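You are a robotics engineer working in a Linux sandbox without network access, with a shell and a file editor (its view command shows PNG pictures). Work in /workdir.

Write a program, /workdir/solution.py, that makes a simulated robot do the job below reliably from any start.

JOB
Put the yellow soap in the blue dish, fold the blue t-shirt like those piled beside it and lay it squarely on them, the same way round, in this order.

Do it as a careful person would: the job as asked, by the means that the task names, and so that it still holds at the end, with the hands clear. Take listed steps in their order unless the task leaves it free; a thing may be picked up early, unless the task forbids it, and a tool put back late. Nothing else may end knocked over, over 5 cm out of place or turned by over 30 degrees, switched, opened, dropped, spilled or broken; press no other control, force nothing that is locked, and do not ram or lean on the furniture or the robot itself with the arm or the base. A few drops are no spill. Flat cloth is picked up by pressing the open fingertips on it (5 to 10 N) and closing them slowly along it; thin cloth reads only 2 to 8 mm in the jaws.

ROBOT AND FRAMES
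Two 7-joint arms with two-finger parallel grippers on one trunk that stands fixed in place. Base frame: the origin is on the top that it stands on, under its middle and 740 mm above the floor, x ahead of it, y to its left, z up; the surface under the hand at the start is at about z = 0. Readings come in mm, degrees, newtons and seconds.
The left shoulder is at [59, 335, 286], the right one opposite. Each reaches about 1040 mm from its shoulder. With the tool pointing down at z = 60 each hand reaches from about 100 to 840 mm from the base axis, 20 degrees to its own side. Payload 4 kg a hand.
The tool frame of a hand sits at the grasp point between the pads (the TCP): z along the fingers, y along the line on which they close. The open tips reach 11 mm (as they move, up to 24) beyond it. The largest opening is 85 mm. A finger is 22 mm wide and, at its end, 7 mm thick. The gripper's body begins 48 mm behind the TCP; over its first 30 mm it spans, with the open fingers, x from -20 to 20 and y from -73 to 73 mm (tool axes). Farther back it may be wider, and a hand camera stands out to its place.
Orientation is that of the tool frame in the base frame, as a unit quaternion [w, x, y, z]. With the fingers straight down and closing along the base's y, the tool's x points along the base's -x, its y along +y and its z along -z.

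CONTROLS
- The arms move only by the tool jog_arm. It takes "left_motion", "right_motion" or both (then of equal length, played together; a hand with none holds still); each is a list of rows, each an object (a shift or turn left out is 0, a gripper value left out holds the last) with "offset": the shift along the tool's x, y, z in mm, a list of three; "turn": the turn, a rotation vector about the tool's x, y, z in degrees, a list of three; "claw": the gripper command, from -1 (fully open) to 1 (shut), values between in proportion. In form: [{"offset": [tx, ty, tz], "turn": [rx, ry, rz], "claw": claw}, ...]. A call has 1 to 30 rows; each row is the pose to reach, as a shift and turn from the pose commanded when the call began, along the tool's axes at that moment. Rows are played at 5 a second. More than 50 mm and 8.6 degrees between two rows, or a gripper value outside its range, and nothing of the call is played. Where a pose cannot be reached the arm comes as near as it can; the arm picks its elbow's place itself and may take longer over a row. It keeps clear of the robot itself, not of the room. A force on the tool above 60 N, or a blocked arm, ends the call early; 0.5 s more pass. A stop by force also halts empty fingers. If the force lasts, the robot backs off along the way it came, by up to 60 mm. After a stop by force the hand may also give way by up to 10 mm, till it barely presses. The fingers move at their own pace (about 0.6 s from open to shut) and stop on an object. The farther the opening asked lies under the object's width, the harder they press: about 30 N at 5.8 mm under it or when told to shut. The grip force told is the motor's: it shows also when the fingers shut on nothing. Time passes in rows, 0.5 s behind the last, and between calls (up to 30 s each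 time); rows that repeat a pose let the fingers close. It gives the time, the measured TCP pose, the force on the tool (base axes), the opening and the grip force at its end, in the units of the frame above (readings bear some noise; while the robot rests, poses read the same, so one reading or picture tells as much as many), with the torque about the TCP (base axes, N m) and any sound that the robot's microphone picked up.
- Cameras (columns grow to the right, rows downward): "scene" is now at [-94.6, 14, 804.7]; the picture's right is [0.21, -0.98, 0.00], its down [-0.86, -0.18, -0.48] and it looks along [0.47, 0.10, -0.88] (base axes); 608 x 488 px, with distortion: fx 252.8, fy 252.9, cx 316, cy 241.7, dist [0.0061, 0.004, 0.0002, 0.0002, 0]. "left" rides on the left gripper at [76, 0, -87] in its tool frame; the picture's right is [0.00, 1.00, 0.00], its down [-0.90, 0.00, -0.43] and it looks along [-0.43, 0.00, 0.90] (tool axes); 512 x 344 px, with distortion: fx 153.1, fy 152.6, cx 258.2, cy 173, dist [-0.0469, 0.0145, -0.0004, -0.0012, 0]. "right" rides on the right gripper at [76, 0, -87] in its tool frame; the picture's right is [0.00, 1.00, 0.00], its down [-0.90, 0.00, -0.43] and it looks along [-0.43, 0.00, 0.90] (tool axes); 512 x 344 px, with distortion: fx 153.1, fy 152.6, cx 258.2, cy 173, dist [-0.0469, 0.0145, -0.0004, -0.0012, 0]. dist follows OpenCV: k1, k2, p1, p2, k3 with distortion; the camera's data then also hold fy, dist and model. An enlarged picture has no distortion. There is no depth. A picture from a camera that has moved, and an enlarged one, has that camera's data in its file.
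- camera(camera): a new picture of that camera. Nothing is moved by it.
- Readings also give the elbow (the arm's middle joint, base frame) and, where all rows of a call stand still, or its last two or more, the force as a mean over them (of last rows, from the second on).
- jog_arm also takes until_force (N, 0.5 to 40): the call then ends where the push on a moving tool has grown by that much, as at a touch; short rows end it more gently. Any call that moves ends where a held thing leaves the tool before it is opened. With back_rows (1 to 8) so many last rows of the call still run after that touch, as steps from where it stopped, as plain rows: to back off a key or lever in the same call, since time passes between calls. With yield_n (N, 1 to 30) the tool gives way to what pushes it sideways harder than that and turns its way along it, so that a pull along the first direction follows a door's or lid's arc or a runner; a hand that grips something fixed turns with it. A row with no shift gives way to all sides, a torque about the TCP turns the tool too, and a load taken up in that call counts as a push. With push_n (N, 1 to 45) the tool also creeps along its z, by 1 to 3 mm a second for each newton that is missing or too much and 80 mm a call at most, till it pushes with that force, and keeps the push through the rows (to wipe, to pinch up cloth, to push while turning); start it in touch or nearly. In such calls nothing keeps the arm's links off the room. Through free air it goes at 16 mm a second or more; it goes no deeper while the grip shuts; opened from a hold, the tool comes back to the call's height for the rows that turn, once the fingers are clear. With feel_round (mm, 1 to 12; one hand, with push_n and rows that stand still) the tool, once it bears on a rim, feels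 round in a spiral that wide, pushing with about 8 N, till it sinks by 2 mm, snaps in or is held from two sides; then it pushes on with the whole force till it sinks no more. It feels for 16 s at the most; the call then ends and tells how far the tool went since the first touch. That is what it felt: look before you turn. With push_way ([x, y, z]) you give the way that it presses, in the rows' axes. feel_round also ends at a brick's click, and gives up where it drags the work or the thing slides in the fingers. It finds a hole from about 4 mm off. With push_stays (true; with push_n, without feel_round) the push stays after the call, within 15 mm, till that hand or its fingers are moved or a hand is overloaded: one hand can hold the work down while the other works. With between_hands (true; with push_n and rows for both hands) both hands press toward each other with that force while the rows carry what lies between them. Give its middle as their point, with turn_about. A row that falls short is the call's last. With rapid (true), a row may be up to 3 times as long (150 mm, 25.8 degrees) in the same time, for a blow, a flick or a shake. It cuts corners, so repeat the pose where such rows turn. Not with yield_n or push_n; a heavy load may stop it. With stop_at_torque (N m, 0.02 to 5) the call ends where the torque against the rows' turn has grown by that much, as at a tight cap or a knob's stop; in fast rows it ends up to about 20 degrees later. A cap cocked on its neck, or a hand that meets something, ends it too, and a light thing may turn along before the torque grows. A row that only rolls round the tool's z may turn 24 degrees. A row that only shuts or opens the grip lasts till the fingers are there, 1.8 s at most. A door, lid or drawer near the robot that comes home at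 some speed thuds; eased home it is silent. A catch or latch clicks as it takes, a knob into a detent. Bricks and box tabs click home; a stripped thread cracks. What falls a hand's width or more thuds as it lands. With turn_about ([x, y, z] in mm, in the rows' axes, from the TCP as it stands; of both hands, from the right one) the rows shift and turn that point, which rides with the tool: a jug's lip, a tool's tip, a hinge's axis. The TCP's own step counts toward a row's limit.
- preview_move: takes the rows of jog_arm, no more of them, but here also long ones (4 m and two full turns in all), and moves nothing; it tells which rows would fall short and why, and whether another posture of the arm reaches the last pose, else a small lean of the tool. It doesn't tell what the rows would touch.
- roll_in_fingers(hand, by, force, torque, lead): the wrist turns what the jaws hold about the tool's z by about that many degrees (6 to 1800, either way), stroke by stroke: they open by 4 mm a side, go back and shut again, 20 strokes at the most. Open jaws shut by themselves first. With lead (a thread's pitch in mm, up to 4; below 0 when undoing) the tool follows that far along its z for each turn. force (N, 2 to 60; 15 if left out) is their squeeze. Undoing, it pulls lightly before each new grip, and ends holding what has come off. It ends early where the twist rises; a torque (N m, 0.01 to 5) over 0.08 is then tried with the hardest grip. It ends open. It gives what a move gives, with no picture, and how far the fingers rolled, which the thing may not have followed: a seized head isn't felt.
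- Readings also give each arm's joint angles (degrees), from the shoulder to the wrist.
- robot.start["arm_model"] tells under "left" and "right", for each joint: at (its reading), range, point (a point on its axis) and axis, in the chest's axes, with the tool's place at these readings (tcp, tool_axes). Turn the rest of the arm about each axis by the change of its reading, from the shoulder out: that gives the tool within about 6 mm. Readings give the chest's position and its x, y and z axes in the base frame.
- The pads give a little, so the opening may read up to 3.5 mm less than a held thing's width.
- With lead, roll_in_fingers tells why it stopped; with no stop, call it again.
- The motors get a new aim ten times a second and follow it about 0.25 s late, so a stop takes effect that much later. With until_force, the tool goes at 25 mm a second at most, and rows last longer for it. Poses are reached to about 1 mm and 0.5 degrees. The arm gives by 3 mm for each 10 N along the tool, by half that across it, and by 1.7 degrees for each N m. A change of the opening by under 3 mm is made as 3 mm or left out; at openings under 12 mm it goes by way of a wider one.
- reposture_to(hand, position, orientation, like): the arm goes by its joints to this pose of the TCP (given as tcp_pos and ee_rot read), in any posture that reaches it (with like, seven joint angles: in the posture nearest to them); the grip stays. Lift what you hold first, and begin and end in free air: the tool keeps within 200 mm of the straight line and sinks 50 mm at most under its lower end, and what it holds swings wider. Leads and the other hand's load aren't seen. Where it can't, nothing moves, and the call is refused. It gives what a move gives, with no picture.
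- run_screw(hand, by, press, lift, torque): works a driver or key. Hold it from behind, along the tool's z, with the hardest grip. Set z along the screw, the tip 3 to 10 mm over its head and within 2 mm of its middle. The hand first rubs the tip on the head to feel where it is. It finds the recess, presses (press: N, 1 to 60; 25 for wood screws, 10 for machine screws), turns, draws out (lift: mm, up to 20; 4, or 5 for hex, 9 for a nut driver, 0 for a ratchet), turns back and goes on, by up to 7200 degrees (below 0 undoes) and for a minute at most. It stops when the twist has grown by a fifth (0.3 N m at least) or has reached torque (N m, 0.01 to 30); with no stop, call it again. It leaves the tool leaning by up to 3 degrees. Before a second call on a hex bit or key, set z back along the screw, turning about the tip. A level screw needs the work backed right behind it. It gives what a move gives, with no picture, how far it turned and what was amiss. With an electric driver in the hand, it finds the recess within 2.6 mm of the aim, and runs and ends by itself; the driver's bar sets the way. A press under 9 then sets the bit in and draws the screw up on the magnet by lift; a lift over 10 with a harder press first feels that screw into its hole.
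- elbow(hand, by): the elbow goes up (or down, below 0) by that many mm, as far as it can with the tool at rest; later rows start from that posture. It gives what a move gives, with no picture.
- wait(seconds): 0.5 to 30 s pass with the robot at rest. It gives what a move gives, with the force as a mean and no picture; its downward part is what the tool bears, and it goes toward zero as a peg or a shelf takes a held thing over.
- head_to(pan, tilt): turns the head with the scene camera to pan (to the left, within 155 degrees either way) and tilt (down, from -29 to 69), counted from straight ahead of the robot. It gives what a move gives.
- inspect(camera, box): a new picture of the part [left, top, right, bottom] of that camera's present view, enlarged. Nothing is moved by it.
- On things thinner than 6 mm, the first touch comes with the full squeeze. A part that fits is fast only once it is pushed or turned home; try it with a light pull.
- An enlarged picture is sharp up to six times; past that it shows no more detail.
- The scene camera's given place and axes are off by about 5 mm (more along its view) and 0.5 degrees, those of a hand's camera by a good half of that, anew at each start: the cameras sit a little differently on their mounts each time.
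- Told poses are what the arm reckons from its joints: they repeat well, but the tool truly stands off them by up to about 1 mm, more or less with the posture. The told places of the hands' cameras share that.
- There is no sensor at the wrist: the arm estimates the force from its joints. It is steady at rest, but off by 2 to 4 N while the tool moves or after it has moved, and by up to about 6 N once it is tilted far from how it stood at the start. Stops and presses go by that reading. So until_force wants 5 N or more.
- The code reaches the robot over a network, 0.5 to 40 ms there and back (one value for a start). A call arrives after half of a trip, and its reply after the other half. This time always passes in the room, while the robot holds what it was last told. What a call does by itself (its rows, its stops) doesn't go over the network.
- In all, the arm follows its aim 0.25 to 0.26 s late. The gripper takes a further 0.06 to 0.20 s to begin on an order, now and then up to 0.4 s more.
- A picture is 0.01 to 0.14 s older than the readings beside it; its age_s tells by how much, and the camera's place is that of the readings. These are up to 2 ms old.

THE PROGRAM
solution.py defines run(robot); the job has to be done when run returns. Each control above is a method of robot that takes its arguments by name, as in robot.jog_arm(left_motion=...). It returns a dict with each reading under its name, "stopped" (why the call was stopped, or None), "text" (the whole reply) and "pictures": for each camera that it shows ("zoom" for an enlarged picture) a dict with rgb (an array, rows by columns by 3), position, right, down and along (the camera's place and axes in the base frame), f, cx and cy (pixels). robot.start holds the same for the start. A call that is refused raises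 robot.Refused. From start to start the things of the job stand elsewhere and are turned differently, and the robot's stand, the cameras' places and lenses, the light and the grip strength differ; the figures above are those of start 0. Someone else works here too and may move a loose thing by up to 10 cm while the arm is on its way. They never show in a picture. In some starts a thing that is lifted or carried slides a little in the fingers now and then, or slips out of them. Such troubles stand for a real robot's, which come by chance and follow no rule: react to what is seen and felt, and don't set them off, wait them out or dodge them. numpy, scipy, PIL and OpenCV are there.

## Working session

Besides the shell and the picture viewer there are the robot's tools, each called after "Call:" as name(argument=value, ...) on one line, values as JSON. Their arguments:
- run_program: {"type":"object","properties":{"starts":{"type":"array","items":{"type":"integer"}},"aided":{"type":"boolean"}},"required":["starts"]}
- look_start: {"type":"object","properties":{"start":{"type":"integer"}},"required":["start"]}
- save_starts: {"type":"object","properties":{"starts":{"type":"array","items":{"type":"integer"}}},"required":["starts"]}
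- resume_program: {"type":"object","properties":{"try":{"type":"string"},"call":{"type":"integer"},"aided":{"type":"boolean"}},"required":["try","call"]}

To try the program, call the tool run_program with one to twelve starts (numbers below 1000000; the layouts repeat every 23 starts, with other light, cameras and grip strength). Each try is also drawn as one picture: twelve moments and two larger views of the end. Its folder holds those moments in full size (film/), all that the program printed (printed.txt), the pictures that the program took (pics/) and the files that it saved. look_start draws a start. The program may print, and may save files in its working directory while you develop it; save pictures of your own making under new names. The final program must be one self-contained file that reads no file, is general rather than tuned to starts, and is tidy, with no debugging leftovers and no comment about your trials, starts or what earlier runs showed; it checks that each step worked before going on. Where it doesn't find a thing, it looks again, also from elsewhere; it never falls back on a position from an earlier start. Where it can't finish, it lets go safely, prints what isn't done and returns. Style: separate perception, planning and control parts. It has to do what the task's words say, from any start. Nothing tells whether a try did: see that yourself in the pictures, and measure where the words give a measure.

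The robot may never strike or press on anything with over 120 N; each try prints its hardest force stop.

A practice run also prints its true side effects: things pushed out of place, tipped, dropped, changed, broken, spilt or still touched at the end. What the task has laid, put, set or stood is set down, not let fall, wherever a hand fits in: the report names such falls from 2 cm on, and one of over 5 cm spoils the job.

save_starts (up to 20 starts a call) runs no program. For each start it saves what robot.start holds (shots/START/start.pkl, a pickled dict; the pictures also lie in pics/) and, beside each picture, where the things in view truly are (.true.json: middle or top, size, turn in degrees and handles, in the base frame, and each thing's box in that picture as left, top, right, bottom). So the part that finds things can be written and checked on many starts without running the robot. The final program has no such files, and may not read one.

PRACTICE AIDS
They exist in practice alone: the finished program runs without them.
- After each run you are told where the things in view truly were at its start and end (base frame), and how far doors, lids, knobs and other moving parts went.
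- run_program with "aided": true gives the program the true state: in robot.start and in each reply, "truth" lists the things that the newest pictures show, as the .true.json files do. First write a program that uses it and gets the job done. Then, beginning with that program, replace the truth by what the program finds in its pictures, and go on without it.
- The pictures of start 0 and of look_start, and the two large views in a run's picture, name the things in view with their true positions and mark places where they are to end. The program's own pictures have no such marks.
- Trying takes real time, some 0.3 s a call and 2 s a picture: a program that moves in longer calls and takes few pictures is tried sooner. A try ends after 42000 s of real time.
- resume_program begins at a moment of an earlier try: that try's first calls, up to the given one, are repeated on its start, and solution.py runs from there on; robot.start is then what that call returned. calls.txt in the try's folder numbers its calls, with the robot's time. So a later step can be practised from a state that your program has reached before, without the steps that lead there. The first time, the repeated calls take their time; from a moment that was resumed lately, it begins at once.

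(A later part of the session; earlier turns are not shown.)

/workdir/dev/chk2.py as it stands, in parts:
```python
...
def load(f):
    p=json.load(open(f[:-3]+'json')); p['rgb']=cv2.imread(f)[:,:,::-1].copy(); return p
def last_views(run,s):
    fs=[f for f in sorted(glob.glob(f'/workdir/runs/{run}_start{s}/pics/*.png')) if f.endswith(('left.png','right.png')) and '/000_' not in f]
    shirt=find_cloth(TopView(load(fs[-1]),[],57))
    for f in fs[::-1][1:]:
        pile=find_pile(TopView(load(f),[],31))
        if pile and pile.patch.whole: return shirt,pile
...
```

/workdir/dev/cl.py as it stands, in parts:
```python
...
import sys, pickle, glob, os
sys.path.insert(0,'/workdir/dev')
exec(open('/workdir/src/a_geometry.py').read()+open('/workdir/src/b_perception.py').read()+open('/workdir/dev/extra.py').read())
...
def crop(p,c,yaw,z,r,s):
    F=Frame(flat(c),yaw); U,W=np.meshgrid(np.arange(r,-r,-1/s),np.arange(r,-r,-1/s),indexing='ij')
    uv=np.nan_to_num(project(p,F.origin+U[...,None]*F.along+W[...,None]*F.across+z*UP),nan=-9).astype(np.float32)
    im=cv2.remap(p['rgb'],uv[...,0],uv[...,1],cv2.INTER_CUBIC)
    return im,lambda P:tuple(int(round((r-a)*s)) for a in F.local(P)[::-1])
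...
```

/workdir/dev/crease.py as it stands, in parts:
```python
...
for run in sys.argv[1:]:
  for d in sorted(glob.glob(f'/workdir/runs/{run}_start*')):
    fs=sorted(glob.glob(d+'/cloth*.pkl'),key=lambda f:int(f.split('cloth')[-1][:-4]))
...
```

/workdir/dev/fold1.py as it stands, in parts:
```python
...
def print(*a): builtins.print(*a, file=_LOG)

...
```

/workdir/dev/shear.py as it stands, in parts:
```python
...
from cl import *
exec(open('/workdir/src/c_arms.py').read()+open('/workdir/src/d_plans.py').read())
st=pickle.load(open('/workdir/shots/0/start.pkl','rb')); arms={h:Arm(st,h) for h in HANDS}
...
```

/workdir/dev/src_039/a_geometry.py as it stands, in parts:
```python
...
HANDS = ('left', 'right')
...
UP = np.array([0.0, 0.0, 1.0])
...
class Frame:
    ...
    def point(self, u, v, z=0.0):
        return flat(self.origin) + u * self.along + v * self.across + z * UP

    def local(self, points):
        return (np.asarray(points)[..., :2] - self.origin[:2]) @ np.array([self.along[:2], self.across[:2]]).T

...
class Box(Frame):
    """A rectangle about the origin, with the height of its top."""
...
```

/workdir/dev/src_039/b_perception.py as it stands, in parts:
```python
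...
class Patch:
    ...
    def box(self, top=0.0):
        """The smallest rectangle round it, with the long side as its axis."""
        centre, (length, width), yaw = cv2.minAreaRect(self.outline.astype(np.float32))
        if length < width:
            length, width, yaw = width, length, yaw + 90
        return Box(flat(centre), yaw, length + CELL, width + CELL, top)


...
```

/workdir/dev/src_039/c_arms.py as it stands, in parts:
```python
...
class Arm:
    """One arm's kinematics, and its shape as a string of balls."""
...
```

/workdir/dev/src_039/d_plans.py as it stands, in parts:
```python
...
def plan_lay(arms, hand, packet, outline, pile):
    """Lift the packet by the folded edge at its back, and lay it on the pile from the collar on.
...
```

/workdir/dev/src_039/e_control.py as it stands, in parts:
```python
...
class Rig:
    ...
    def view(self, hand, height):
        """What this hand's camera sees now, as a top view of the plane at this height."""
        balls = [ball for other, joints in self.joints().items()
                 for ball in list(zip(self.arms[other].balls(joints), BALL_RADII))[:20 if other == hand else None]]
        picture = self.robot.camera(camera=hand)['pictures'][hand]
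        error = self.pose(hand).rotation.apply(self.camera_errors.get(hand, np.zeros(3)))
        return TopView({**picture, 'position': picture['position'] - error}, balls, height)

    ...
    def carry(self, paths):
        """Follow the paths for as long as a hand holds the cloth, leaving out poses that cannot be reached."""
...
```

View /workdir/runs/039_start227/film.png

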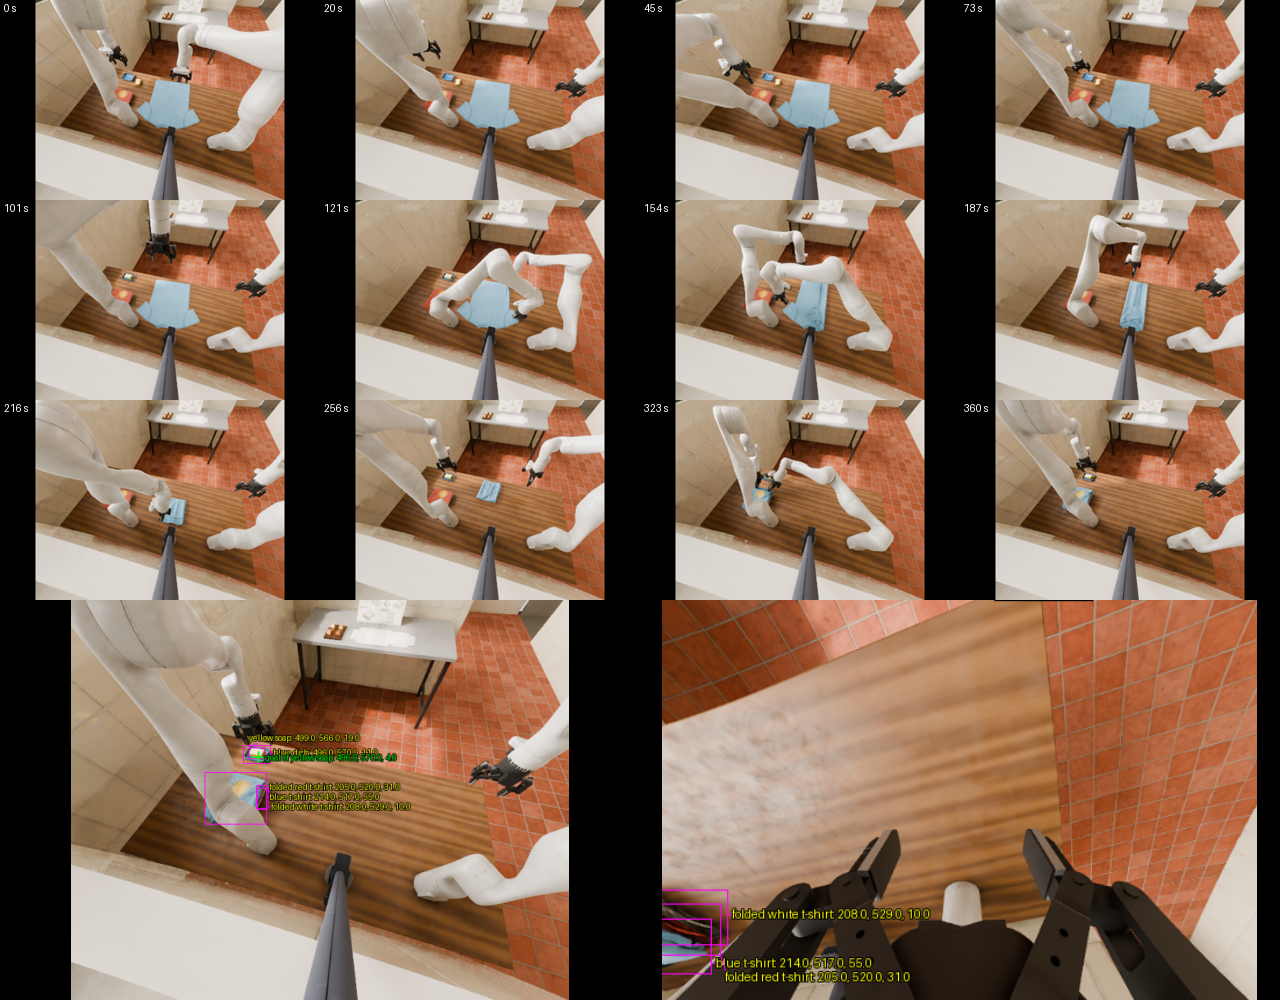

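```bash
cd /workdir; cat > dev/notch.py <<'EOF'
"""notch.py RUN:start...: lean and pitch of both hands along the lay, and the side edges of the laid shirt"""
import sys, glob, pickle
sys.path.insert(0,'/workdir/dev')
from chk2 import last_views
from cl import *
exec(open('/workdir/src/c_arms.py').read()+open('/workdir/src/d_plans.py').read())
for a in sys.argv[1:]:
    run,s=a.split(':'); st=pickle.load(open(f'/workdir/shots/{int(s)%23 if int(s)%23<20 else 0}/start.pkl','rb')); arms={h:Arm(st,h) for h in HANDS}
    shirt,pile=last_views(run,s); P=replace(pile.box,top=41); packet=Box(np.array([440,100,0.]),-4,238,192,20)
    outline=np.array([packet.point(u,v)[:2] for u in (-119,119) for v in range(-96,97,2)])
    out=[]
    for h in ('right','left'):
        p=plan_lay(arms,h,packet,outline,P)
        for q in (p.carry[-7],p.carry[-4],p.carry[-1]):
            w=q.rotation.apply(UP); out.append(f'{math.degrees(math.asin(w@P.across)):3.0f}/{math.degrees(math.atan2(-w@P.along,-w[2])):3.0f}')
        out.append('|')
    o=P.local(shirt.patch.outline); f=o[:,0].max(); prof=[]
    for side in (-1,1):
        prof.append([round((side*o[np.abs(o[:,0]-(f-d))<3,1]).max()) for d in (18,30,42,55,70,100,140,180)])
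    print(s,f'{P.origin[0]:.0f},{P.origin[1]:.0f} yaw {P.yaw:3.0f}',*out,'R',prof[0],'L',prof[1])
EOF
python dev/notch.py $(for s in $(seq 224 235); do echo 039:$s; done) $(for s in $(seq 212 223); do echo 031:$s; done)
```

```text
224 242,555 yaw  22  34/  8  34/ -2  38/-16 |   0/  0   0/ 14   0/ 30 | R [88, 93, 95, 97, 97, 96, 97, 100] L [100, 99, 99, 100, 101, 104, 107, 110]
225 231,539 yaw  10  36/ 40  32/ 12  42/ 10 |   0/  0  -0/ 14  -0/ 30 | R [89, 90, 87, 87, 89, 92, 99, 105] L [91, 91, 90, 89, 87, 87, 90, 99]
226 248,546 yaw  14  34/ 16  34/  6  42/ -2 |   0/  0  -0/ 14  -0/ 30 | R [100, 98, 100, 100, 99, 102, 106, 109] L [94, 95, 96, 97, 99, 101, 103, 106]
227 204,525 yaw  -2  26/ 70  28/ 14  32/ 26 |   0/  0  -0/ 14  -0/ 30 | R [99, 99, 96, 90, 97, 104, 111, 117] L [103, 105, 106, 106, 105, 102, 107, 106]
228 212,525 yaw -10  24/ 64  28/ 14  28/ 30 |   0/  0  -0/ 14  -0/ 30 | R [100, 98, 96, 96, 99, 102, 109, 113] L [103, 105, 103, 99, 99, 99, 99, 100]
229 248,485 yaw  -4  22/ 56  28/ 14  30/ 30 |   0/  0  -0/ 14  -0/ 30 | R [94, 93, 92, 91, 92, 92, 93, 96] L [92, 89, 91, 93, 95, 98, 104, 105]
230 196,527 yaw   3  30/ 70  28/ 14  34/ 20 |   0/  0  -0/ 14  -0/ 30 | R [98, 97, 95, 96, 97, 100, 102, 104] L [92, 95, 96, 98, 99, 101, 105, 109]
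231 228,547 yaw   7  34/ 36  32/ 12  42/ 14 |   0/  0   0/ 14  -0/ 30 | R [97, 97, 98, 98, 100, 105, 108, 113] L [99, 101, 102, 102, 104, 105, 106, 107]
232 265,543 yaw -14  30/ 32  28/ 14  30/ 30 |   0/  0  -0/ 14  -0/ 30 | R [93, 99, 99, 100, 101, 102, 106, 109] L [87, 89, 91, 94, 95, 100, 110, 110]
233 262,533 yaw -23  28/ 36  28/ 14  28/ 30 |   0/  0  -0/ 14   0/ 30 | R [98, 98, 97, 96, 99, 102, 107, 112] L [98, 97, 97, 96, 96, 94, 98, 102]
234 230,533 yaw  -9  28/ 44  28/ 14  30/ 30 |   0/  0  -0/ 14  -0/ 30 | R [93, 89, 85, 90, 90, 95, 99, 104] L [97, 97, 98, 97, 97, 96, 94, 99]
235 249,546 yaw  30  28/  0  36/ -4  38/-22 |   0/  0   0/ 14   0/ 30 | R [89, 92, 91, 92, 97, 103, 110, 121] L [97, 94, 97, 99, 99, 100, 100, 100]
212 248,545 yaw  31  28/  0  36/ -4  34/-24 |   0/  0   0/ 14   0/ 30 | R [98, 102, 100, 95, 94, 98, 102, 97] L [97, 98, 98, 99, 100, 104, 111, 114]
213 266,516 yaw -16  26/ 30  28/ 14  28/ 30 |   0/  0   0/ 14  -0/ 30 | R [99, 98, 96, 93, 97, 104, 105, 104] L [91, 91, 93, 95, 99, 101, 102, 102]
214 265,472 yaw  -7  20/ 44  28/ 14  28/ 30 |   0/  0   0/ 14   0/ 30 | R [93, 93, 88, 86, 90, 96, 99, 102] L [97, 95, 95, 96, 98, 102, 105, 106]
215 260,533 yaw  13  30/ 14  34/ 10  40/  0 |   0/  0  -0/ 14  -0/ 30 | R [93, 93, 91, 94, 93, 97, 105, 108] L [94, 92, 94, 96, 94, 95, 96, 99]
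216 250,516 yaw  -4  28/ 40  28/ 14  32/ 24 |   0/  0  -0/ 14  -0/ 30 | R [92, 95, 92, 90, 91, 96, 98, 93] L [91, 92, 93, 94, 97, 101, 104, 106]
217 215,532 yaw  -0  30/ 66  28/ 14  36/ 26 |   0/  0   0/ 14   0/ 30 | R [94, 96, 94, 94, 94, 96, 98, 102] L [98, 98, 98, 98, 98, 100, 102, 102]
218 252,531 yaw   4  32/ 28  30/ 14  38/ 14 |   0/  0   0/ 14   0/ 30 | R [99, 98, 96, 95, 94, 98, 101, 103] L [89, 88, 87, 88, 87, 89, 90, 88]
219 242,545 yaw -23  28/ 44  28/ 14  28/ 30 |   0/  0  -0/ 14  -0/ 30 | R [96, 95, 94, 95, 99, 103, 107, 114] L [97, 95, 96, 96, 95, 96, 101, 99]
220 253,561 yaw -32  28/ 46  28/ 18  28/ 30 |   0/  0  -0/ 14  -0/ 30 | R [100, 95, 96, 95, 94, 99, 102, 104] L [96, 96, 95, 96, 96, 92, 94, 98]
221 216,527 yaw  14  38/ 64  30/ 10  40/  8 |   0/  0  -0/ 14  -0/ 30 | R [93, 92, 92, 90, 90, 97, 100, 101] L [92, 92, 93, 94, 93, 92, 96, 97]
222 269,561 yaw -21  34/ 36  30/ 14  28/ 30 |   0/  0   0/ 14   0/ 30 | R [101, 100, 99, 101, 100, 103, 107, 108] L [95, 96, 98, 99, 101, 103, 105, 109]
223 227,518 yaw  -7  24/ 56  28/ 14  30/ 30 |   0/  0  -0/ 14  -0/ 30 | R [103, 106, 101, 103, 105, 108, 111, 114] L [97, 100, 101, 103, 105, 110, 113, 116]
```

View /workdir/dev/final_031.png

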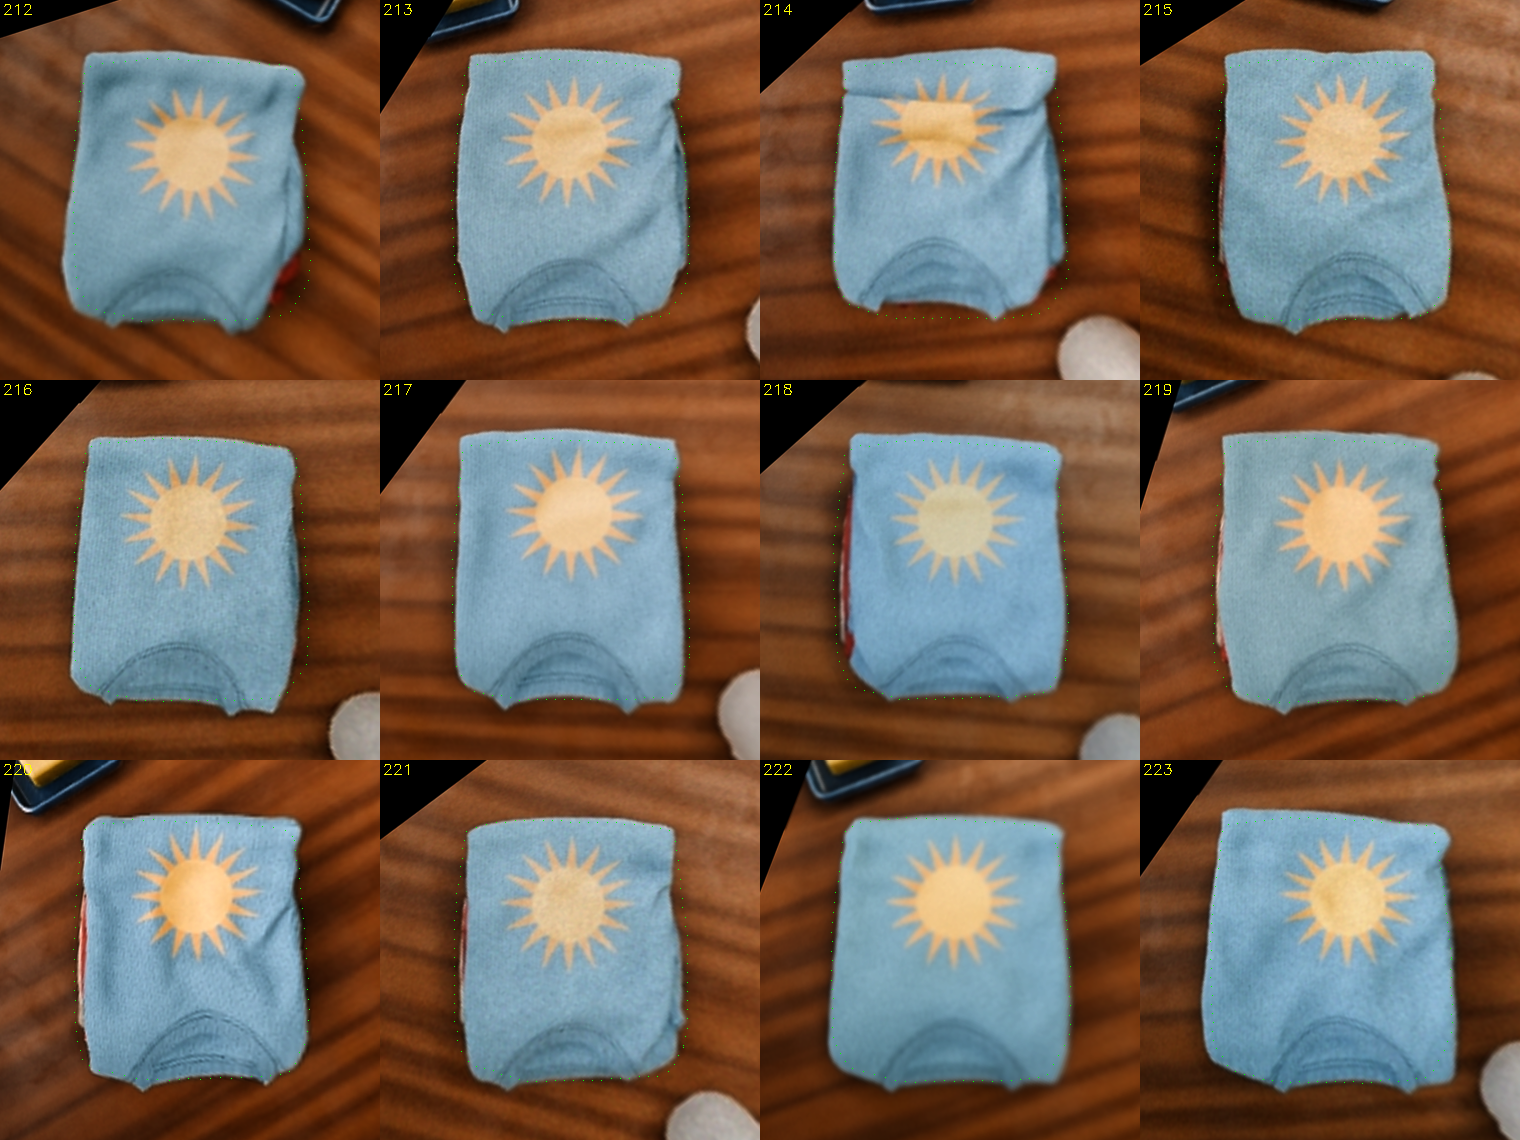

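```bash
cd /workdir; cat > dev/sidesv.py <<'EOF'
"""sidesv.py OUT RUN...: all end states, small and with local contrast raised, to see where the lower layer shows"""
import sys, glob; sys.path.insert(0,'/workdir/dev')
from chk2 import last_views
from cl import *
ims=[]; size,rad=260,145
for run in sys.argv[2:]:
  for d in sorted(glob.glob(f'/workdir/runs/{run}_start*'),key=lambda d:int(d.split('start')[-1])):
    s=d.split('start')[-1]
    try: shirt,pile=last_views(run,s); im,px=crop(shirt.view.picture,pile.box.origin,pile.box.yaw,57,rad,size/2/rad); im=cv2.resize(im,(size,size))
    except Exception as e: print(run,s,e); continue
    g=im.astype(np.float32); m=np.percentile(g[size//3:2*size//3,size//3:2*size//3,1],70); im=np.clip(255*(g/m*0.85)**2.4,0,255).astype(np.uint8)
    cv2.putText(im,f'{run}:{s} y{pile.box.yaw:.0f}',(2,12),0,.45,(255,255,0)); ims.append(im)
while len(ims)%6: ims.append(ims[0]*0)
cv2.imwrite('/workdir/dev/'+sys.argv[1],np.vstack([np.hstack(ims[i:i+6]) for i in range(0,len(ims),6)])[:,:,::-1])
EOF
python dev/sidesv.py m.png 024 030 029; python dev/sidesv.py m1.png 022 023 027
```

```text
024 20 list index out of range
024 21 list index out of range
024 22 list index out of range
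024 46 list index out of range
024 48 list index out of range
024 51 list index out of range
024 53 list index out of range
024 57 list index out of range
024 58 list index out of range
024 59 list index out of range
024 60 list index out of range
024 63 list index out of range
022 0 list index out of range
022 2 list index out of range
022 5 list index out of range
022 7 list index out of range
022 8 list index out of range
022 10 list index out of range
022 11 list index out of range
022 12 list index out of range
022 13 list index out of range
022 14 list index out of range
022 16 list index out of range
022 17 list index out of range
023 24 list index out of range
023 26 list index out of range
023 27 list index out of range
023 28 list index out of range
023 29 list index out of range
023 31 list index out of range
023 32 list index out of range
023 33 list index out of range
023 38 list index out of range
023 39 list index out of range
023 41 list index out of range
023 42 list index out of range
```

View /workdir/dev/m.png

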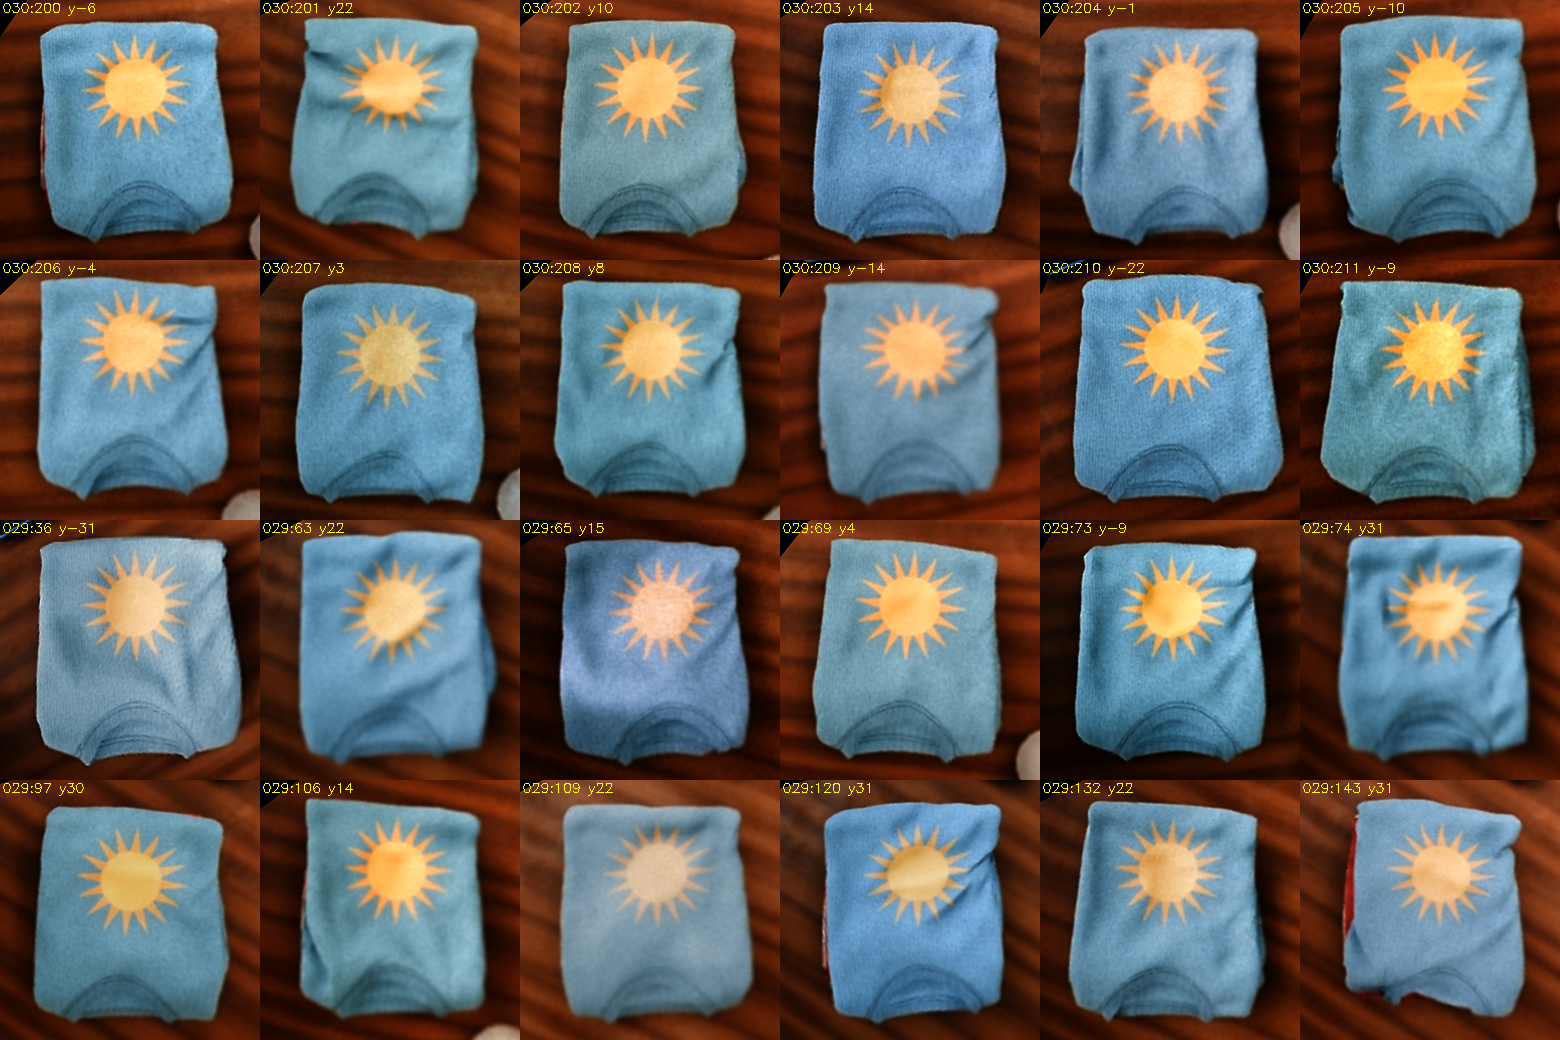

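View /workdir/dev/m1.png

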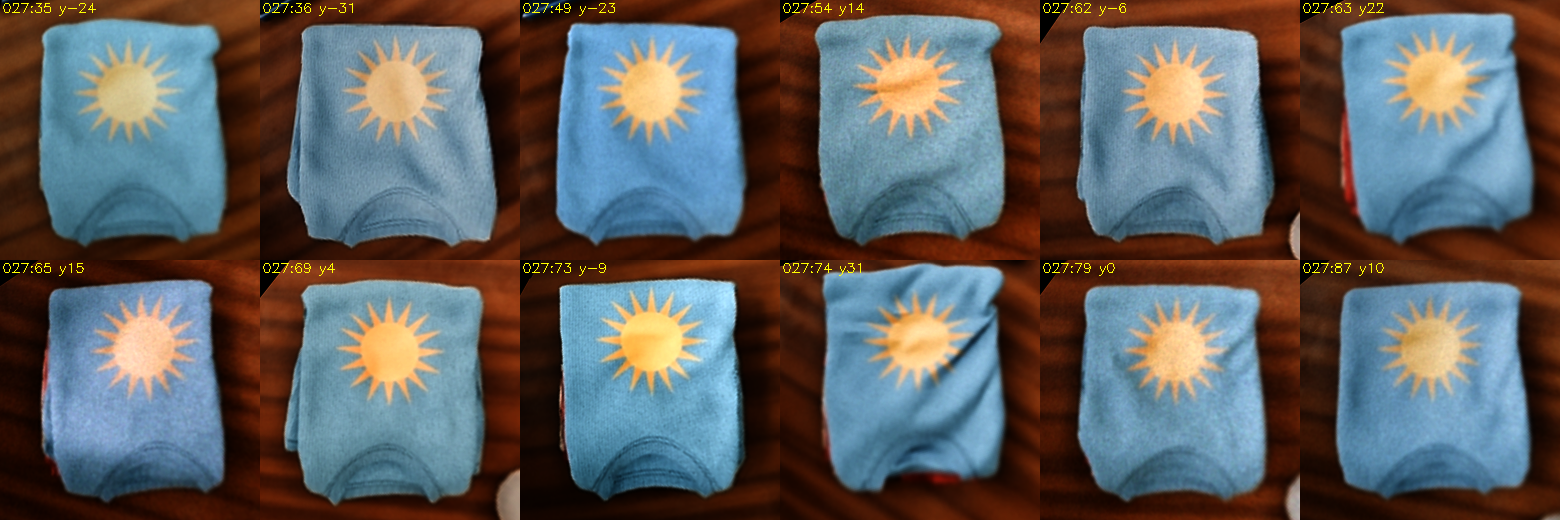

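```bash
cd /workdir; grep -l SAMPLE runs/*/log.txt | sed 's/_start.*//' | uniq -c; for d in $(grep -l SAMPLE runs/016*/log.txt | head -3); do echo $d; grep SAMPLE $d | cut -c1-200; done; grep -h STATE runs/033*/log.txt | cut -c1-230
```

```text
     11 runs/016
     10 runs/017
     12 runs/019
runs/016_start0/log.txt
SAMPLE l00 256.2 tips [-134, 69, 292] [-134, -69, 292] neck [-171, -23, 84] own [-172, -61, 75] [-139, 60, 78] [-162, -32, 155] [-132, 26, 158]
SAMPLE l01 256.9 tips [-135, 69, 292] [-135, -70, 290] neck [-168, -21, 82] own [-164, -58, 73] [-137, 62, 77] [-163, -30, 153] [-131, 27, 158]
SAMPLE l02 257.8 tips [-135, 70, 293] [-135, -69, 292] neck [-161, -24, 83] own [-159, -60, 74] [-128, 61, 78] [-158, -30, 153] [-126, 26, 160]
SAMPLE l03 258.6 tips [-135, 69, 293] [-135, -70, 291] neck [-158, -24, 83] own [-156, -60, 73] [-128, 61, 78] [-158, -30, 153] [-125, 26, 159]
SAMPLE l04 259.3 tips [-135, 69, 291] [-135, -70, 291] neck [-161, -25, 82] own [-160, -61, 73] [-129, 60, 77] [-158, -31, 152] [-127, 25, 158]
SAMPLE l05 264.0 tips [97, 69, 60] [97, -68, 65] neck [-113, -12, 44] own [-109, -63, 47] [-95, 72, 49] [-40, -28, 54] [-31, 26, 47]
runs/016_start1/log.txt
SAMPLE l00 249.7 tips [0, 69, 206] [0, -69, 207] neck [26, 7, 2] own [34, -28, 3] [26, 48, 6] [-9, -38, 78] [6, 61, 84]
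SAMPLE l01 251.1 tips [0, 69, 285] [0, -69, 287] neck [-3, 7, 65] own [19, -51, 72] [13, 50, 83] [-12, -40, 158] [4, 57, 159]
SAMPLE l02 254.0 tips [0, 68, 285] [0, -68, 288] neck [-8, 5, 65] own [12, -53, 72] [11, 49, 82] [-15, -42, 159] [3, 54, 155]
SAMPLE l03 257.9 tips [-133, 69, 285] [-134, -68, 284] neck [-160, 9, 65] own [-140, -40, 65] [-134, 55, 82] [-162, -37, 160] [-135, 50, 147]
SAMPLE l04 259.4 tips [-134, 68, 285] [-133, -69, 288] neck [-150, 1, 67] own [-129, -47, 68] [-127, 51, 82] [-156, -42, 161] [-132, 46, 147]
SAMPLE l05 260.2 tips [-133, 68, 286] [-133, -68, 288] neck [-149, 3, 67] own [-127, -45, 69] [-124, 53, 83] [-154, -41, 162] [-129, 47, 148]
SAMPLE l06 261.3 tips [-133, 68, 245] [-133, -68, 246] neck [-146, 3, 26] own [-128, -48, 30] [-123, 52, 43] [-155, -41, 120] [-128, 47, 107]
SAMPLE l07 263.4 tips [-95, 68, 225] [-97, -68, 227] neck [-132, 8, 7] own [-123, -55, 27] [-122, 53, 40] [-125, -37, 98] [-110, 46, 86]
SAMPLE l08 265.1 tips [-59, 68, 196] [-57, -68, 199] neck [-131, 9, 4] own [-123, -55, 26] [-121, 54, 40] [-104, -37, 80] [-91, 44, 68]
SAMPLE l09 266.2 tips [-20, 67, 165] [-20, -69, 168] neck [-139, 9, 6] own [-126, -54, 27] [-122, 55, 42] [-90, -36, 70] [-80, 43, 56]
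SAMPLE l10 268.1 tips [93, 68, 59] [96, -67, 66] neck [-117, 5, 43] own [-100, -59, 50] [-87, 59, 56] [-27, -38, 66] [-39, 44, 52]
runs/016_start10/log.txt
SAMPLE l00 248.0 tips [0, 71, 211] [0, -71, 207] neck [30, 4, 2] own [31, -46, 7] [29, 49, 7] [-9, -43, 81] [11, 55, 84]
SAMPLE l01 249.2 tips [0, 71, 291] [0, -71, 288] neck [1, 4, 67] own [17, -67, 77] [23, 56, 83] [-10, -43, 162] [10, 51, 157]
SAMPLE l02 252.1 tips [0, 71, 289] [0, -71, 288] neck [-8, 3, 65] own [8, -71, 75] [15, 57, 80] [-14, -42, 161] [4, 47, 151]
SAMPLE l03 256.2 tips [-135, 70, 291] [-135, -71, 287] neck [-161, -4, 70] own [-147, -83, 73] [-122, 58, 82] [-157, -40, 162] [-134, 29, 135]
SAMPLE l04 257.1 tips [-134, 71, 290] [-134, -71, 288] neck [-151, -7, 70] own [-137, -83, 74] [-115, 58, 81] [-150, -41, 162] [-129, 25, 134]
SAMPLE l05 258.6 tips [-134, 70, 290] [-134, -71, 287] neck [-154, -6, 70] own [-142, -82, 73] [-119, 58, 81] [-153, -40, 161] [-131, 26, 134]
SAMPLE l06 259.7 tips [-134, 70, 251] [-134, -71, 248] neck [-157, -5, 31] own [-143, -83, 33] [-121, 56, 42] [-154, -40, 122] [-134, 25, 93]
SAMPLE l07 261.5 tips [-96, 71, 228] [-95, -70, 228] neck [-140, 9, 9] own [-129, -102, 17] [-116, 61, 43] [-101, -26, 89] [-99, 27, 64]
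SAMPLE l08 263.2 tips [-58, 71, 201] [-59, -71, 200] neck [-137, 10, 4] own [-123, -106, 10] [-114, 63, 43] [-89, -23, 66] [-84, 26, 49]
SAMPLE l09 264.2 tips [-19, 71, 169] [-20, -71, 169] neck [-139, 13, 3] own [-126, -111, 16] [-115, 66, 44] [-86, -24, 63] [-84, 26, 47]
SAMPLE l10 266.0 tips [95, 71, 59] [95, -70, 64] neck [-124, 13, 40] own [-103, -112, 59] [-88, 69, 53] [-35, -28, 57] [-61, 26, 47]
STATE s0 tips [-124, 59, 286] [-123, -57, 285] centre [-125, 1, 197] neck [-135, 3, 70] own [-117, -54, 75] [-125, 36, 74] [-126, -60, 151] [-141, 45, 159] corners [-139, -89, 224] [-88, -93, 99] [-74, 79, 101] [-137, 87, 269] top
STATE s1 tips [-124, 57, 266] [-124, -58, 265] centre [-121, -2, 178] neck [-125, 0, 51] own [-110, -60, 56] [-114, 31, 54] [-121, -63, 131] [-137, 41, 138] corners [-140, -89, 229] [-80, -95, 82] [-68, 79, 83] [-137, 85, 248] top
STATE s2 tips [-88, 58, 247] [-88, -58, 248] centre [-88, -1, 160] neck [-116, 7, 43] own [-91, -54, 43] [-101, 33, 44] [-88, -56, 112] [-110, 40, 121] corners [-113, -81, 69] [-51, -91, 63] [-46, 79, 61] [-131, 67, 48] top 269.0
STATE s3 tips [-52, 57, 217] [-53, -58, 220] centre [-55, 0, 134] neck [-116, 11, 43] own [-84, -54, 43] [-97, 33, 50] [-45, -56, 79] [-60, 39, 93] corners [-118, -73, 40] [-27, -100, 112] [-26, 85, 141] [-106, 91, 51] top 242.0
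STATE s4 tips [18, 58, 146] [20, -57, 150] centre [-5, 0, 85] neck [-110, 13, 44] own [-81, -55, 46] [-89, 35, 53] [-24, -54, 52] [-24, 39, 58] corners [-107, -80, 46] [49, -92, 91] [38, 88, 91] [-113, 69, 45] top 170.0
STATE s5 tips [90, 58, 59] [90, -58, 65] centre [22, -1, 56] neck [-105, 11, 43] own [-77, -59, 47] [-88, 37, 53] [-22, -56, 52] [-21, 40, 59] corners [-102, -82, 53] [99, -93, 70] [101, 90, 71] [-84, 100, 43] top 83.0
STATE free tips [127, 58, 145] [128, -58, 148] centre [23, 0, 57] neck [-105, 11, 43] own [-78, -59, 47] [-88, 37, 53] [-22, -56, 52] [-21, 40, 59] corners [-103, -82, 51] [113, -94, 70] [116, 89, 66] [-84, 100, 43] top 84.0
```

```bash
cd /workdir; for d in runs/021_start*; do echo $d; awk '/TURN/{n++} {a[NR]=$0; if($0~/TURN/) last=NR} END{if(n>1) for(i=last-1;i<=NR;i++) print a[i]}' $d/log.txt | grep -E 'TURN|SEEN|push_n|FAULT' | sed "s/'corners'.*'top_z'/ top/" | cut -c1-260; done 2>/dev/null | head -70; sed -n '/def square_packet/,/^$/p' runs/021_start*/solution.py | head -24
```

```text
runs/021_start0
SEEN blue t-shirt [196, 526] [0, 262, 234] truth {'centre': [209, 528, 54],  top: 89, 'own_corners': [[102, 458, 45], [119, 604, 45], [144, 507, 56], [173, 550, 46]], 'lies_open': 0, 'neck': [82, 511, 43]}
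TURN [-6, 1] -2.0
117 jog t=366.2 real=5637 L[198, 530, 59] F[6, 0, 8] w=86.0 g=2.2 E81 push_n 
SEEN blue t-shirt [196, 526] [0, 262, 232] truth {'centre': [209, 528, 54],  top: 89, 'own_corners': [[102, 458, 45], [119, 604, 45], [143, 507, 55], [173, 550, 46]], 'lies_open': 0, 'neck': [81, 511, 43]}
runs/021_start10
SEEN blue t-shirt [217, 539] [0, 260, 244] truth {'centre': [224, 532, 54],  top: 76, 'own_corners': [[122, 459, 45], [132, 585, 47], [167, 506, 60], [168, 550, 46]], 'lies_open': 0, 'neck': [98, 541, 43]}
TURN [-10, -3] -1.1
119 jog t=362.6 real=5709 L[218, 538, 59] F[5, 2, 9] w=86.1 g=1.4 E56 push_n 
SEEN blue t-shirt [216, 540] [0, 260, 244] truth {'centre': [223, 532, 54],  top: 77, 'own_corners': [[122, 459, 45], [130, 584, 46], [166, 505, 60], [167, 549, 46]], 'lies_open': 0, 'neck': [97, 541, 43]}
runs/021_start11
SEEN blue t-shirt [259, 526] [0, 258, 216] truth {'centre': [273, 526, 55],  top: 86, 'own_corners': [[177, 461, 46], [185, 575, 45], [210, 478, 60], [245, 556, 46]], 'lies_open': 0, 'neck': [139, 518, 44]}
TURN [-11, 3] -2.3
115 jog t=324.9 real=5623 L[255, 530, 61] F[4, 0, 7] w=85.2 g=0.0 E229 push_n 
SEEN blue t-shirt [258, 527] [0, 260, 214] truth {'centre': [272, 526, 55],  top: 85, 'own_corners': [[177, 461, 46], [185, 575, 45], [207, 479, 61], [245, 556, 46]], 'lies_open': 0, 'neck': [138, 519, 44]}
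runs/021_start13
runs/021_start14
SEEN blue t-shirt [229, 521] [0, 266, 246] truth {'centre': [239, 526, 55],  top: 82, 'own_corners': [[144, 438, 46], [137, 560, 48], [208, 479, 53], [183, 556, 49]], 'lies_open': 0, 'neck': [117, 499, 43]}
TURN [-13, 0] -1.0
119 jog t=365.1 real=5776 L[223, 525, 60] F[6, 0, 8] w=85.9 g=0.9 E65 push_n 
SEEN blue t-shirt [228, 520] [0, 262, 244] truth {'centre': [238, 526, 55],  top: 85, 'own_corners': [[143, 438, 46], [136, 560, 48], [204, 479, 53], [181, 555, 49]], 'lies_open': 0, 'neck': [116, 499, 43]}
runs/021_start16
SEEN blue t-shirt [229, 507] [0, 268, 240] truth {'centre': [234, 507, 55],  top: 84, 'own_corners': [[124, 439, 45], [168, 588, 48], [175, 486, 52], [168, 546, 46]], 'lies_open': 0, 'neck': [103, 531, 37]}
TURN [-3, 8] 0.1
115 jog t=359.7 real=5657 L[227, 510, 60] F[2, -3, 8] w=86.0 g=4.6 E108 push_n 
SEEN blue t-shirt [228, 507] [0, 268, 240] truth {'centre': [234, 507, 55],  top: 84, 'own_corners': [[124, 439, 45], [168, 589, 48], [175, 486, 52], [168, 546, 46]], 'lies_open': 0, 'neck': [103, 533, 37]}
runs/021_start17
SEEN blue t-shirt [253, 556] [0, 274, 276] truth {'centre': [260, 557, 55],  top: 83, 'own_corners': [[180, 459, 49], [146, 568, 47], [219, 517, 62], [216, 562, 47]], 'lies_open': 0, 'neck': [150, 494, 43]}
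TURN [-7, 3] -3.4
116 jog t=335.6 real=5673 L[247, 560, 60] F[5, 0, 7] w=85.9 g=3.3 E221 push_n 
SEEN blue t-shirt [252, 558] [0, 272, 274] truth {'centre': [259, 556, 55],  top: 84, 'own_corners': [[180, 459, 48], [146, 568, 47], [218, 517, 63], [216, 562, 46]], 'lies_open': 0, 'neck': [149, 495, 43]}
runs/021_start19
SEEN blue t-shirt [250, 537] [0, 276, 248] truth {'centre': [262, 544, 55],  top: 81, 'own_corners': [[201, 448, 46], [183, 570, 45], [213, 494, 64], [209, 571, 58]], 'lies_open': 0, 'neck': [135, 505, 43]}
TURN [-6, 5] -0.4
117 jog t=327.0 real=5311 L[250, 543, 59] F[7, -1, 8] w=86.5 g=1.1 E230 push_n 
SEEN blue t-shirt [250, 537] [0, 276, 246] truth {'centre': [261, 544, 55],  top: 81, 'own_corners': [[200, 447, 46], [182, 570, 45], [211, 494, 65], [207, 572, 59]], 'lies_open': 0, 'neck': [134, 505, 43]}
runs/021_start2
SEEN blue t-shirt [267, 545] [0, 268, 258] truth {'centre': [275, 540, 54],  top: 81, 'own_corners': [[156, 488, 46], [199, 630, 58], [214, 532, 64], [241, 593, 54]], 'lies_open': 0, 'neck': [154, 581, 43]}
TURN [-2, 1] 4.4
115 jog t=345.5 real=5732 L[266, 541, 59] F[0, -3, 8] w=86.1 g=1.4 E240 push_n 
SEEN blue t-shirt [266, 546] [0, 268, 258] truth {'centre': [273, 540, 54],  top: 82, 'own_corners': [[156, 487, 46], [197, 629, 58], [212, 531, 64], [238, 593, 54]], 'lies_open': 0, 'neck': [153, 580, 43]}
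runs/021_start5
SEEN blue t-shirt [263, 542] [0, 288, 290] truth {'centre': [262, 548, 54],  top: 80, 'own_corners': [[206, 427, 48], [146, 548, 46], [224, 499, 56], [197, 566, 52]], 'lies_open': 0, 'neck': [163, 473, 43]}
TURN [-10, 4] -2.7
117 jog t=347.9 real=5753 L[251, 546, 59] F[7, 1, 8] w=86.8 g=0.8 E226 push_n 
SEEN blue t-shirt [261, 542] [0, 286, 286] truth {'centre': [260, 547, 55],  top: 80, 'own_corners': [[206, 427, 47], [145, 547, 46], [222, 497, 56], [195, 564, 53]], 'lies_open': 0, 'neck': [162, 472, 43]}
runs/021_start6
SEEN blue t-shirt [282, 514] [0, 282, 258] truth {'centre': [282, 511, 54],  top: 75, 'own_corners': [[152, 489, 50], [198, 601, 46], [224, 485, 61], [248, 560, 55]], 'lies_open': 0, 'neck': [165, 554, 43]}
TURN [-8, -1] 1.9
117 jog t=332.1 real=5528 L[273, 516, 59] F[5, -1, 8] w=86.4 g=2.4 E237 push_n 
SEEN blue t-shirt [280, 514] [0, 280, 260] truth {'centre': [281, 511, 54],  top: 76, 'own_corners': [[151, 489, 50], [198, 601, 46], [223, 485, 61], [246, 560, 56]], 'lies_open': 0, 'neck': [164, 554, 43]}
runs/021_start8
SEEN blue t-shirt [271, 543] [0, 270, 232] truth {'centre': [281, 537, 57],  top: 82, 'own_corners': [[198, 461, 45], [200, 554, 43], [258, 476, 60], [234, 572, 57]], 'lies_open': 0, 'neck': [154, 523, 43]}
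TURN [-11, -2] 1.4
118 jog t=342.7 real=5559 L[266, 538, 61] F[6, 2, 9] w=85.9 g=0.7 E229 push_n 
SEEN blue t-shirt [268, 543] [0, 270, 232] truth {'centre': [279, 536, 57],  top: 84, 'own_corners': [[198, 461, 45], [200, 554, 43], [256, 474, 60], [231, 572, 55]], 'lies_open': 0, 'neck': [152, 522, 43]}
    def square_packet(self):
        """Slide the shirt on the pile, if it has landed off the middle or askew."""
        for _ in range(2):
            packet = replace(fit_packet(self.cloth.patch, self.pile.yaw), top=self.pile.top + PACKET_TOP)
            angle = wrap(self.pile.yaw - packet.yaw)
            miss = np.linalg.norm(packet.origin - self.pile.origin) + math.radians(abs(angle)) * packet.length / 2
            if miss < WORTH_SQUARING:
                return
            self.rig.slide_cloth({hand_for(self.pile.origin): plan_turn(packet, self.pile.origin, angle)})
            self.locate_cloth_on_pile()

def square_packet(self):
    global WORTH_SQUARING
    WORTH_SQUARING = 5.0
    _sq(self)
Job.square_packet = square_packet
_pt = plan_turn
def plan_turn(packet, goal, angle):
    log('TURN', rr(packet.local(goal)), round(angle, 1)); return _pt(packet, goal, angle)
_ps = Job.pile_shirt
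def pile_shirt(self):
    try: _ps(self)
    except Failure as e: log('FAULT', e); raise
Job.pile_shirt = pile_shirt
```

```bash
cd /workdir; python - <<'EOF'
import pickle,glob
for d in sorted(glob.glob('/workdir/runs/021_start*')):
    fs=sorted(glob.glob(d+'/cloth*.pkl'),key=lambda f:int(f.split('cloth')[-1][:-4]))
    print(d[-8:],[(x['truth']['folded red t-shirt']['centre'],x['truth']['folded red t-shirt']['yaw']) for x in (pickle.load(open(f,'rb')) for f in fs[4:])])
EOF
cat runs/026_start73/log.txt | cut -c1-200 | head -40; tail -12 runs/039_start235/calls.txt; ls runs/039_start235/pics | tail -12; tail -8 runs/039_start225/calls.txt;  ls runs/039_start225/pics | tail -12
```

```text
1_start0 [([199.0, 526.0, 31.0], 95.0), ([199.0, 526.0, 31.0], 95.0), ([199.0, 526.0, 31.0], 95.0), ([199.0, 526.0, 31.0], 95.0)]
_start10 [([210.0, 531.0, 31.0], 91.0), ([210.0, 531.0, 31.0], 91.0), ([210.0, 531.0, 31.0], 91.0), ([210.0, 531.0, 31.0], 91.0)]
_start11 [([252.0, 528.0, 31.0], 95.0), ([252.0, 528.0, 31.0], 95.0), ([252.0, 528.0, 31.0], 95.0), ([252.0, 528.0, 31.0], 95.0)]
_start13 [([252.0, 561.0, 31.0], 60.0), ([252.0, 561.0, 31.0], 60.0)]
_start14 [([220.0, 522.0, 31.0], 105.0), ([220.0, 522.0, 31.0], 105.0), ([219.0, 522.0, 31.0], 105.0), ([219.0, 522.0, 31.0], 105.0)]
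_start16 [([227.0, 518.0, 31.0], 84.0), ([227.0, 518.0, 31.0], 84.0), ([227.0, 518.0, 31.0], 84.0), ([227.0, 518.0, 31.0], 84.0)]
_start17 [([247.0, 552.0, 31.0], 113.0), ([247.0, 552.0, 31.0], 113.0), ([247.0, 552.0, 31.0], 113.0), ([247.0, 552.0, 31.0], 113.0)]
_start19 [([248.0, 544.0, 31.0], 105.0), ([248.0, 544.0, 31.0], 105.0), ([248.0, 544.0, 31.0], 105.0), ([248.0, 544.0, 31.0], 105.0)]
1_start2 [([266.0, 541.0, 31.0], 76.0), ([266.0, 541.0, 31.0], 76.0), ([266.0, 541.0, 31.0], 76.0), ([266.0, 541.0, 31.0], 76.0)]
1_start5 [([248.0, 542.0, 31.0], 122.0), ([248.0, 542.0, 31.0], 122.0), ([248.0, 542.0, 31.0], 122.0), ([248.0, 542.0, 31.0], 122.0)]
1_start6 [([268.0, 514.0, 31.0], 75.0), ([268.0, 514.0, 31.0], 75.0), ([268.0, 514.0, 31.0], 75.0), ([268.0, 514.0, 31.0], 75.0)]
1_start8 [([261.0, 531.0, 31.0], 104.0), ([261.0, 531.0, 31.0], 104.0), ([261.0, 531.0, 31.0], 104.0), ([261.0, 531.0, 31.0], 104.0)]
SEEN blue t-shirt [230, 538] [0, 272, 250] truth {'centre': [234, 535, 55], 'corners': [[114, 436, 36], [319, 424, 62], [355, 617, 77], [144, 661, 53]], 'top_z': 79, 'own_corners': [[104, 466, 44], [1
BULGE before [241, 225] [2, -1] -1 {1: [-71, 5], -1: [-89, 15]}
2 rep t=339.1 real=2969 L[201, 504, 298] F[-2, -2, 0] w=85.1 g=0.1 E4 
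3 jog t=343.0 real=2981 L[146, 396, 136] F[-2, -1, 2] w=0.0 g=16.0 E306 
4 jog t=344.8 real=2988 L[147, 396, 52] F[-1, -3, 1] w=0.0 g=16.3 E387 
MOVE None
6 jog t=347.1 real=3034 L[152, 426, 63] F[-1, -2, 1] w=0.0 g=16.1 E373 
MOVE None
8 jog t=348.9 real=3064 L[147, 395, 136] F[-2, -2, 0] w=0.0 g=16.0 E304 
MOVE None
9 jog t=353.7 real=3079 L[203, 502, 300] F[-2, -3, 0] w=85.1 g=0.1 E2 
10 rep t=360.4 real=3112 L[202, 503, 300] F[-1, 1, -2] w=85.1 g=0.0 E168 
SEEN blue t-shirt [228, 539] [0, 270, 250] truth {'centre': [234, 535, 55], 'corners': [[114, 437, 40], [319, 424, 62], [355, 617, 77], [144, 661, 53]], 'top_z': 80, 'own_corners': [[104, 468, 44], [1
BULGE after0 [241, 225] [1, 0] -1 {1: [-73, 5], -1: [-92, 14]}
12 rep t=368.0 real=3142 L[202, 503, 300] F[-2, -2, -1] w=85.1 g=0.0 E2 
13 jog t=371.9 real=3154 L[144, 398, 135] F[-2, -2, 2] w=0.0 g=14.6 E307 
14 jog t=373.7 real=3160 L[145, 397, 52] F[-2, -1, 2] w=0.0 g=14.5 E387 
MOVE None
16 jog t=376.1 real=3195 L[150, 426, 64] F[-1, 0, 2] w=0.0 g=14.7 E373 
MOVE None
18 jog t=377.8 real=3224 L[145, 397, 136] F[-3, -2, 2] w=0.0 g=15.0 E304 
MOVE None
19 jog t=382.4 real=3242 L[203, 502, 300] F[-1, -2, 1] w=84.7 g=0.0 E3 
20 rep t=390.1 real=3270 L[202, 502, 300] F[-2, -1, 1] w=84.7 g=0.0 E171 
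SEEN blue t-shirt [229, 539] [0, 272, 250] truth {'centre': [234, 535, 55], 'corners': [[114, 438, 40], [319, 424, 62], [355, 617, 77], [144, 661, 54]], 'top_z': 80, 'own_corners': [[104, 469, 44], [1
BULGE after1 [241, 225] [1, 0] -1 {1: [-71, 5], -1: [-89, 15]}
112 318.7 s jog_arm
113 324.1 s jog_arm
114 329.5 s jog_arm
115 332.2 s jog_arm
116 337.4 s jog_arm
117 341.5 s jog_arm
118 343.1 s reposture_to
119 346.8 s jog_arm
120 353.5 s reposture_to
121 353.5 s camera
122 356.4 s jog_arm
123 359.1 s reposture_to
105_scene.json
105_scene.png
108_scene.json
108_scene.png
117_left.json
117_left.png
132_left.json
132_left.png
136_left.json
136_left.png
155_left.json
155_left.png
114 325.3 s jog_arm
115 329.4 s jog_arm
116 330.5 s reposture_to
117 333.4 s jog_arm
118 339.6 s reposture_to
119 339.6 s camera
120 342.4 s jog_arm
121 345.2 s reposture_to
101_scene.json
101_scene.png
104_scene.json
104_scene.png
113_left.json
113_left.png
128_left.json
128_left.png
132_left.json
132_left.png
151_left.json
151_left.png
```

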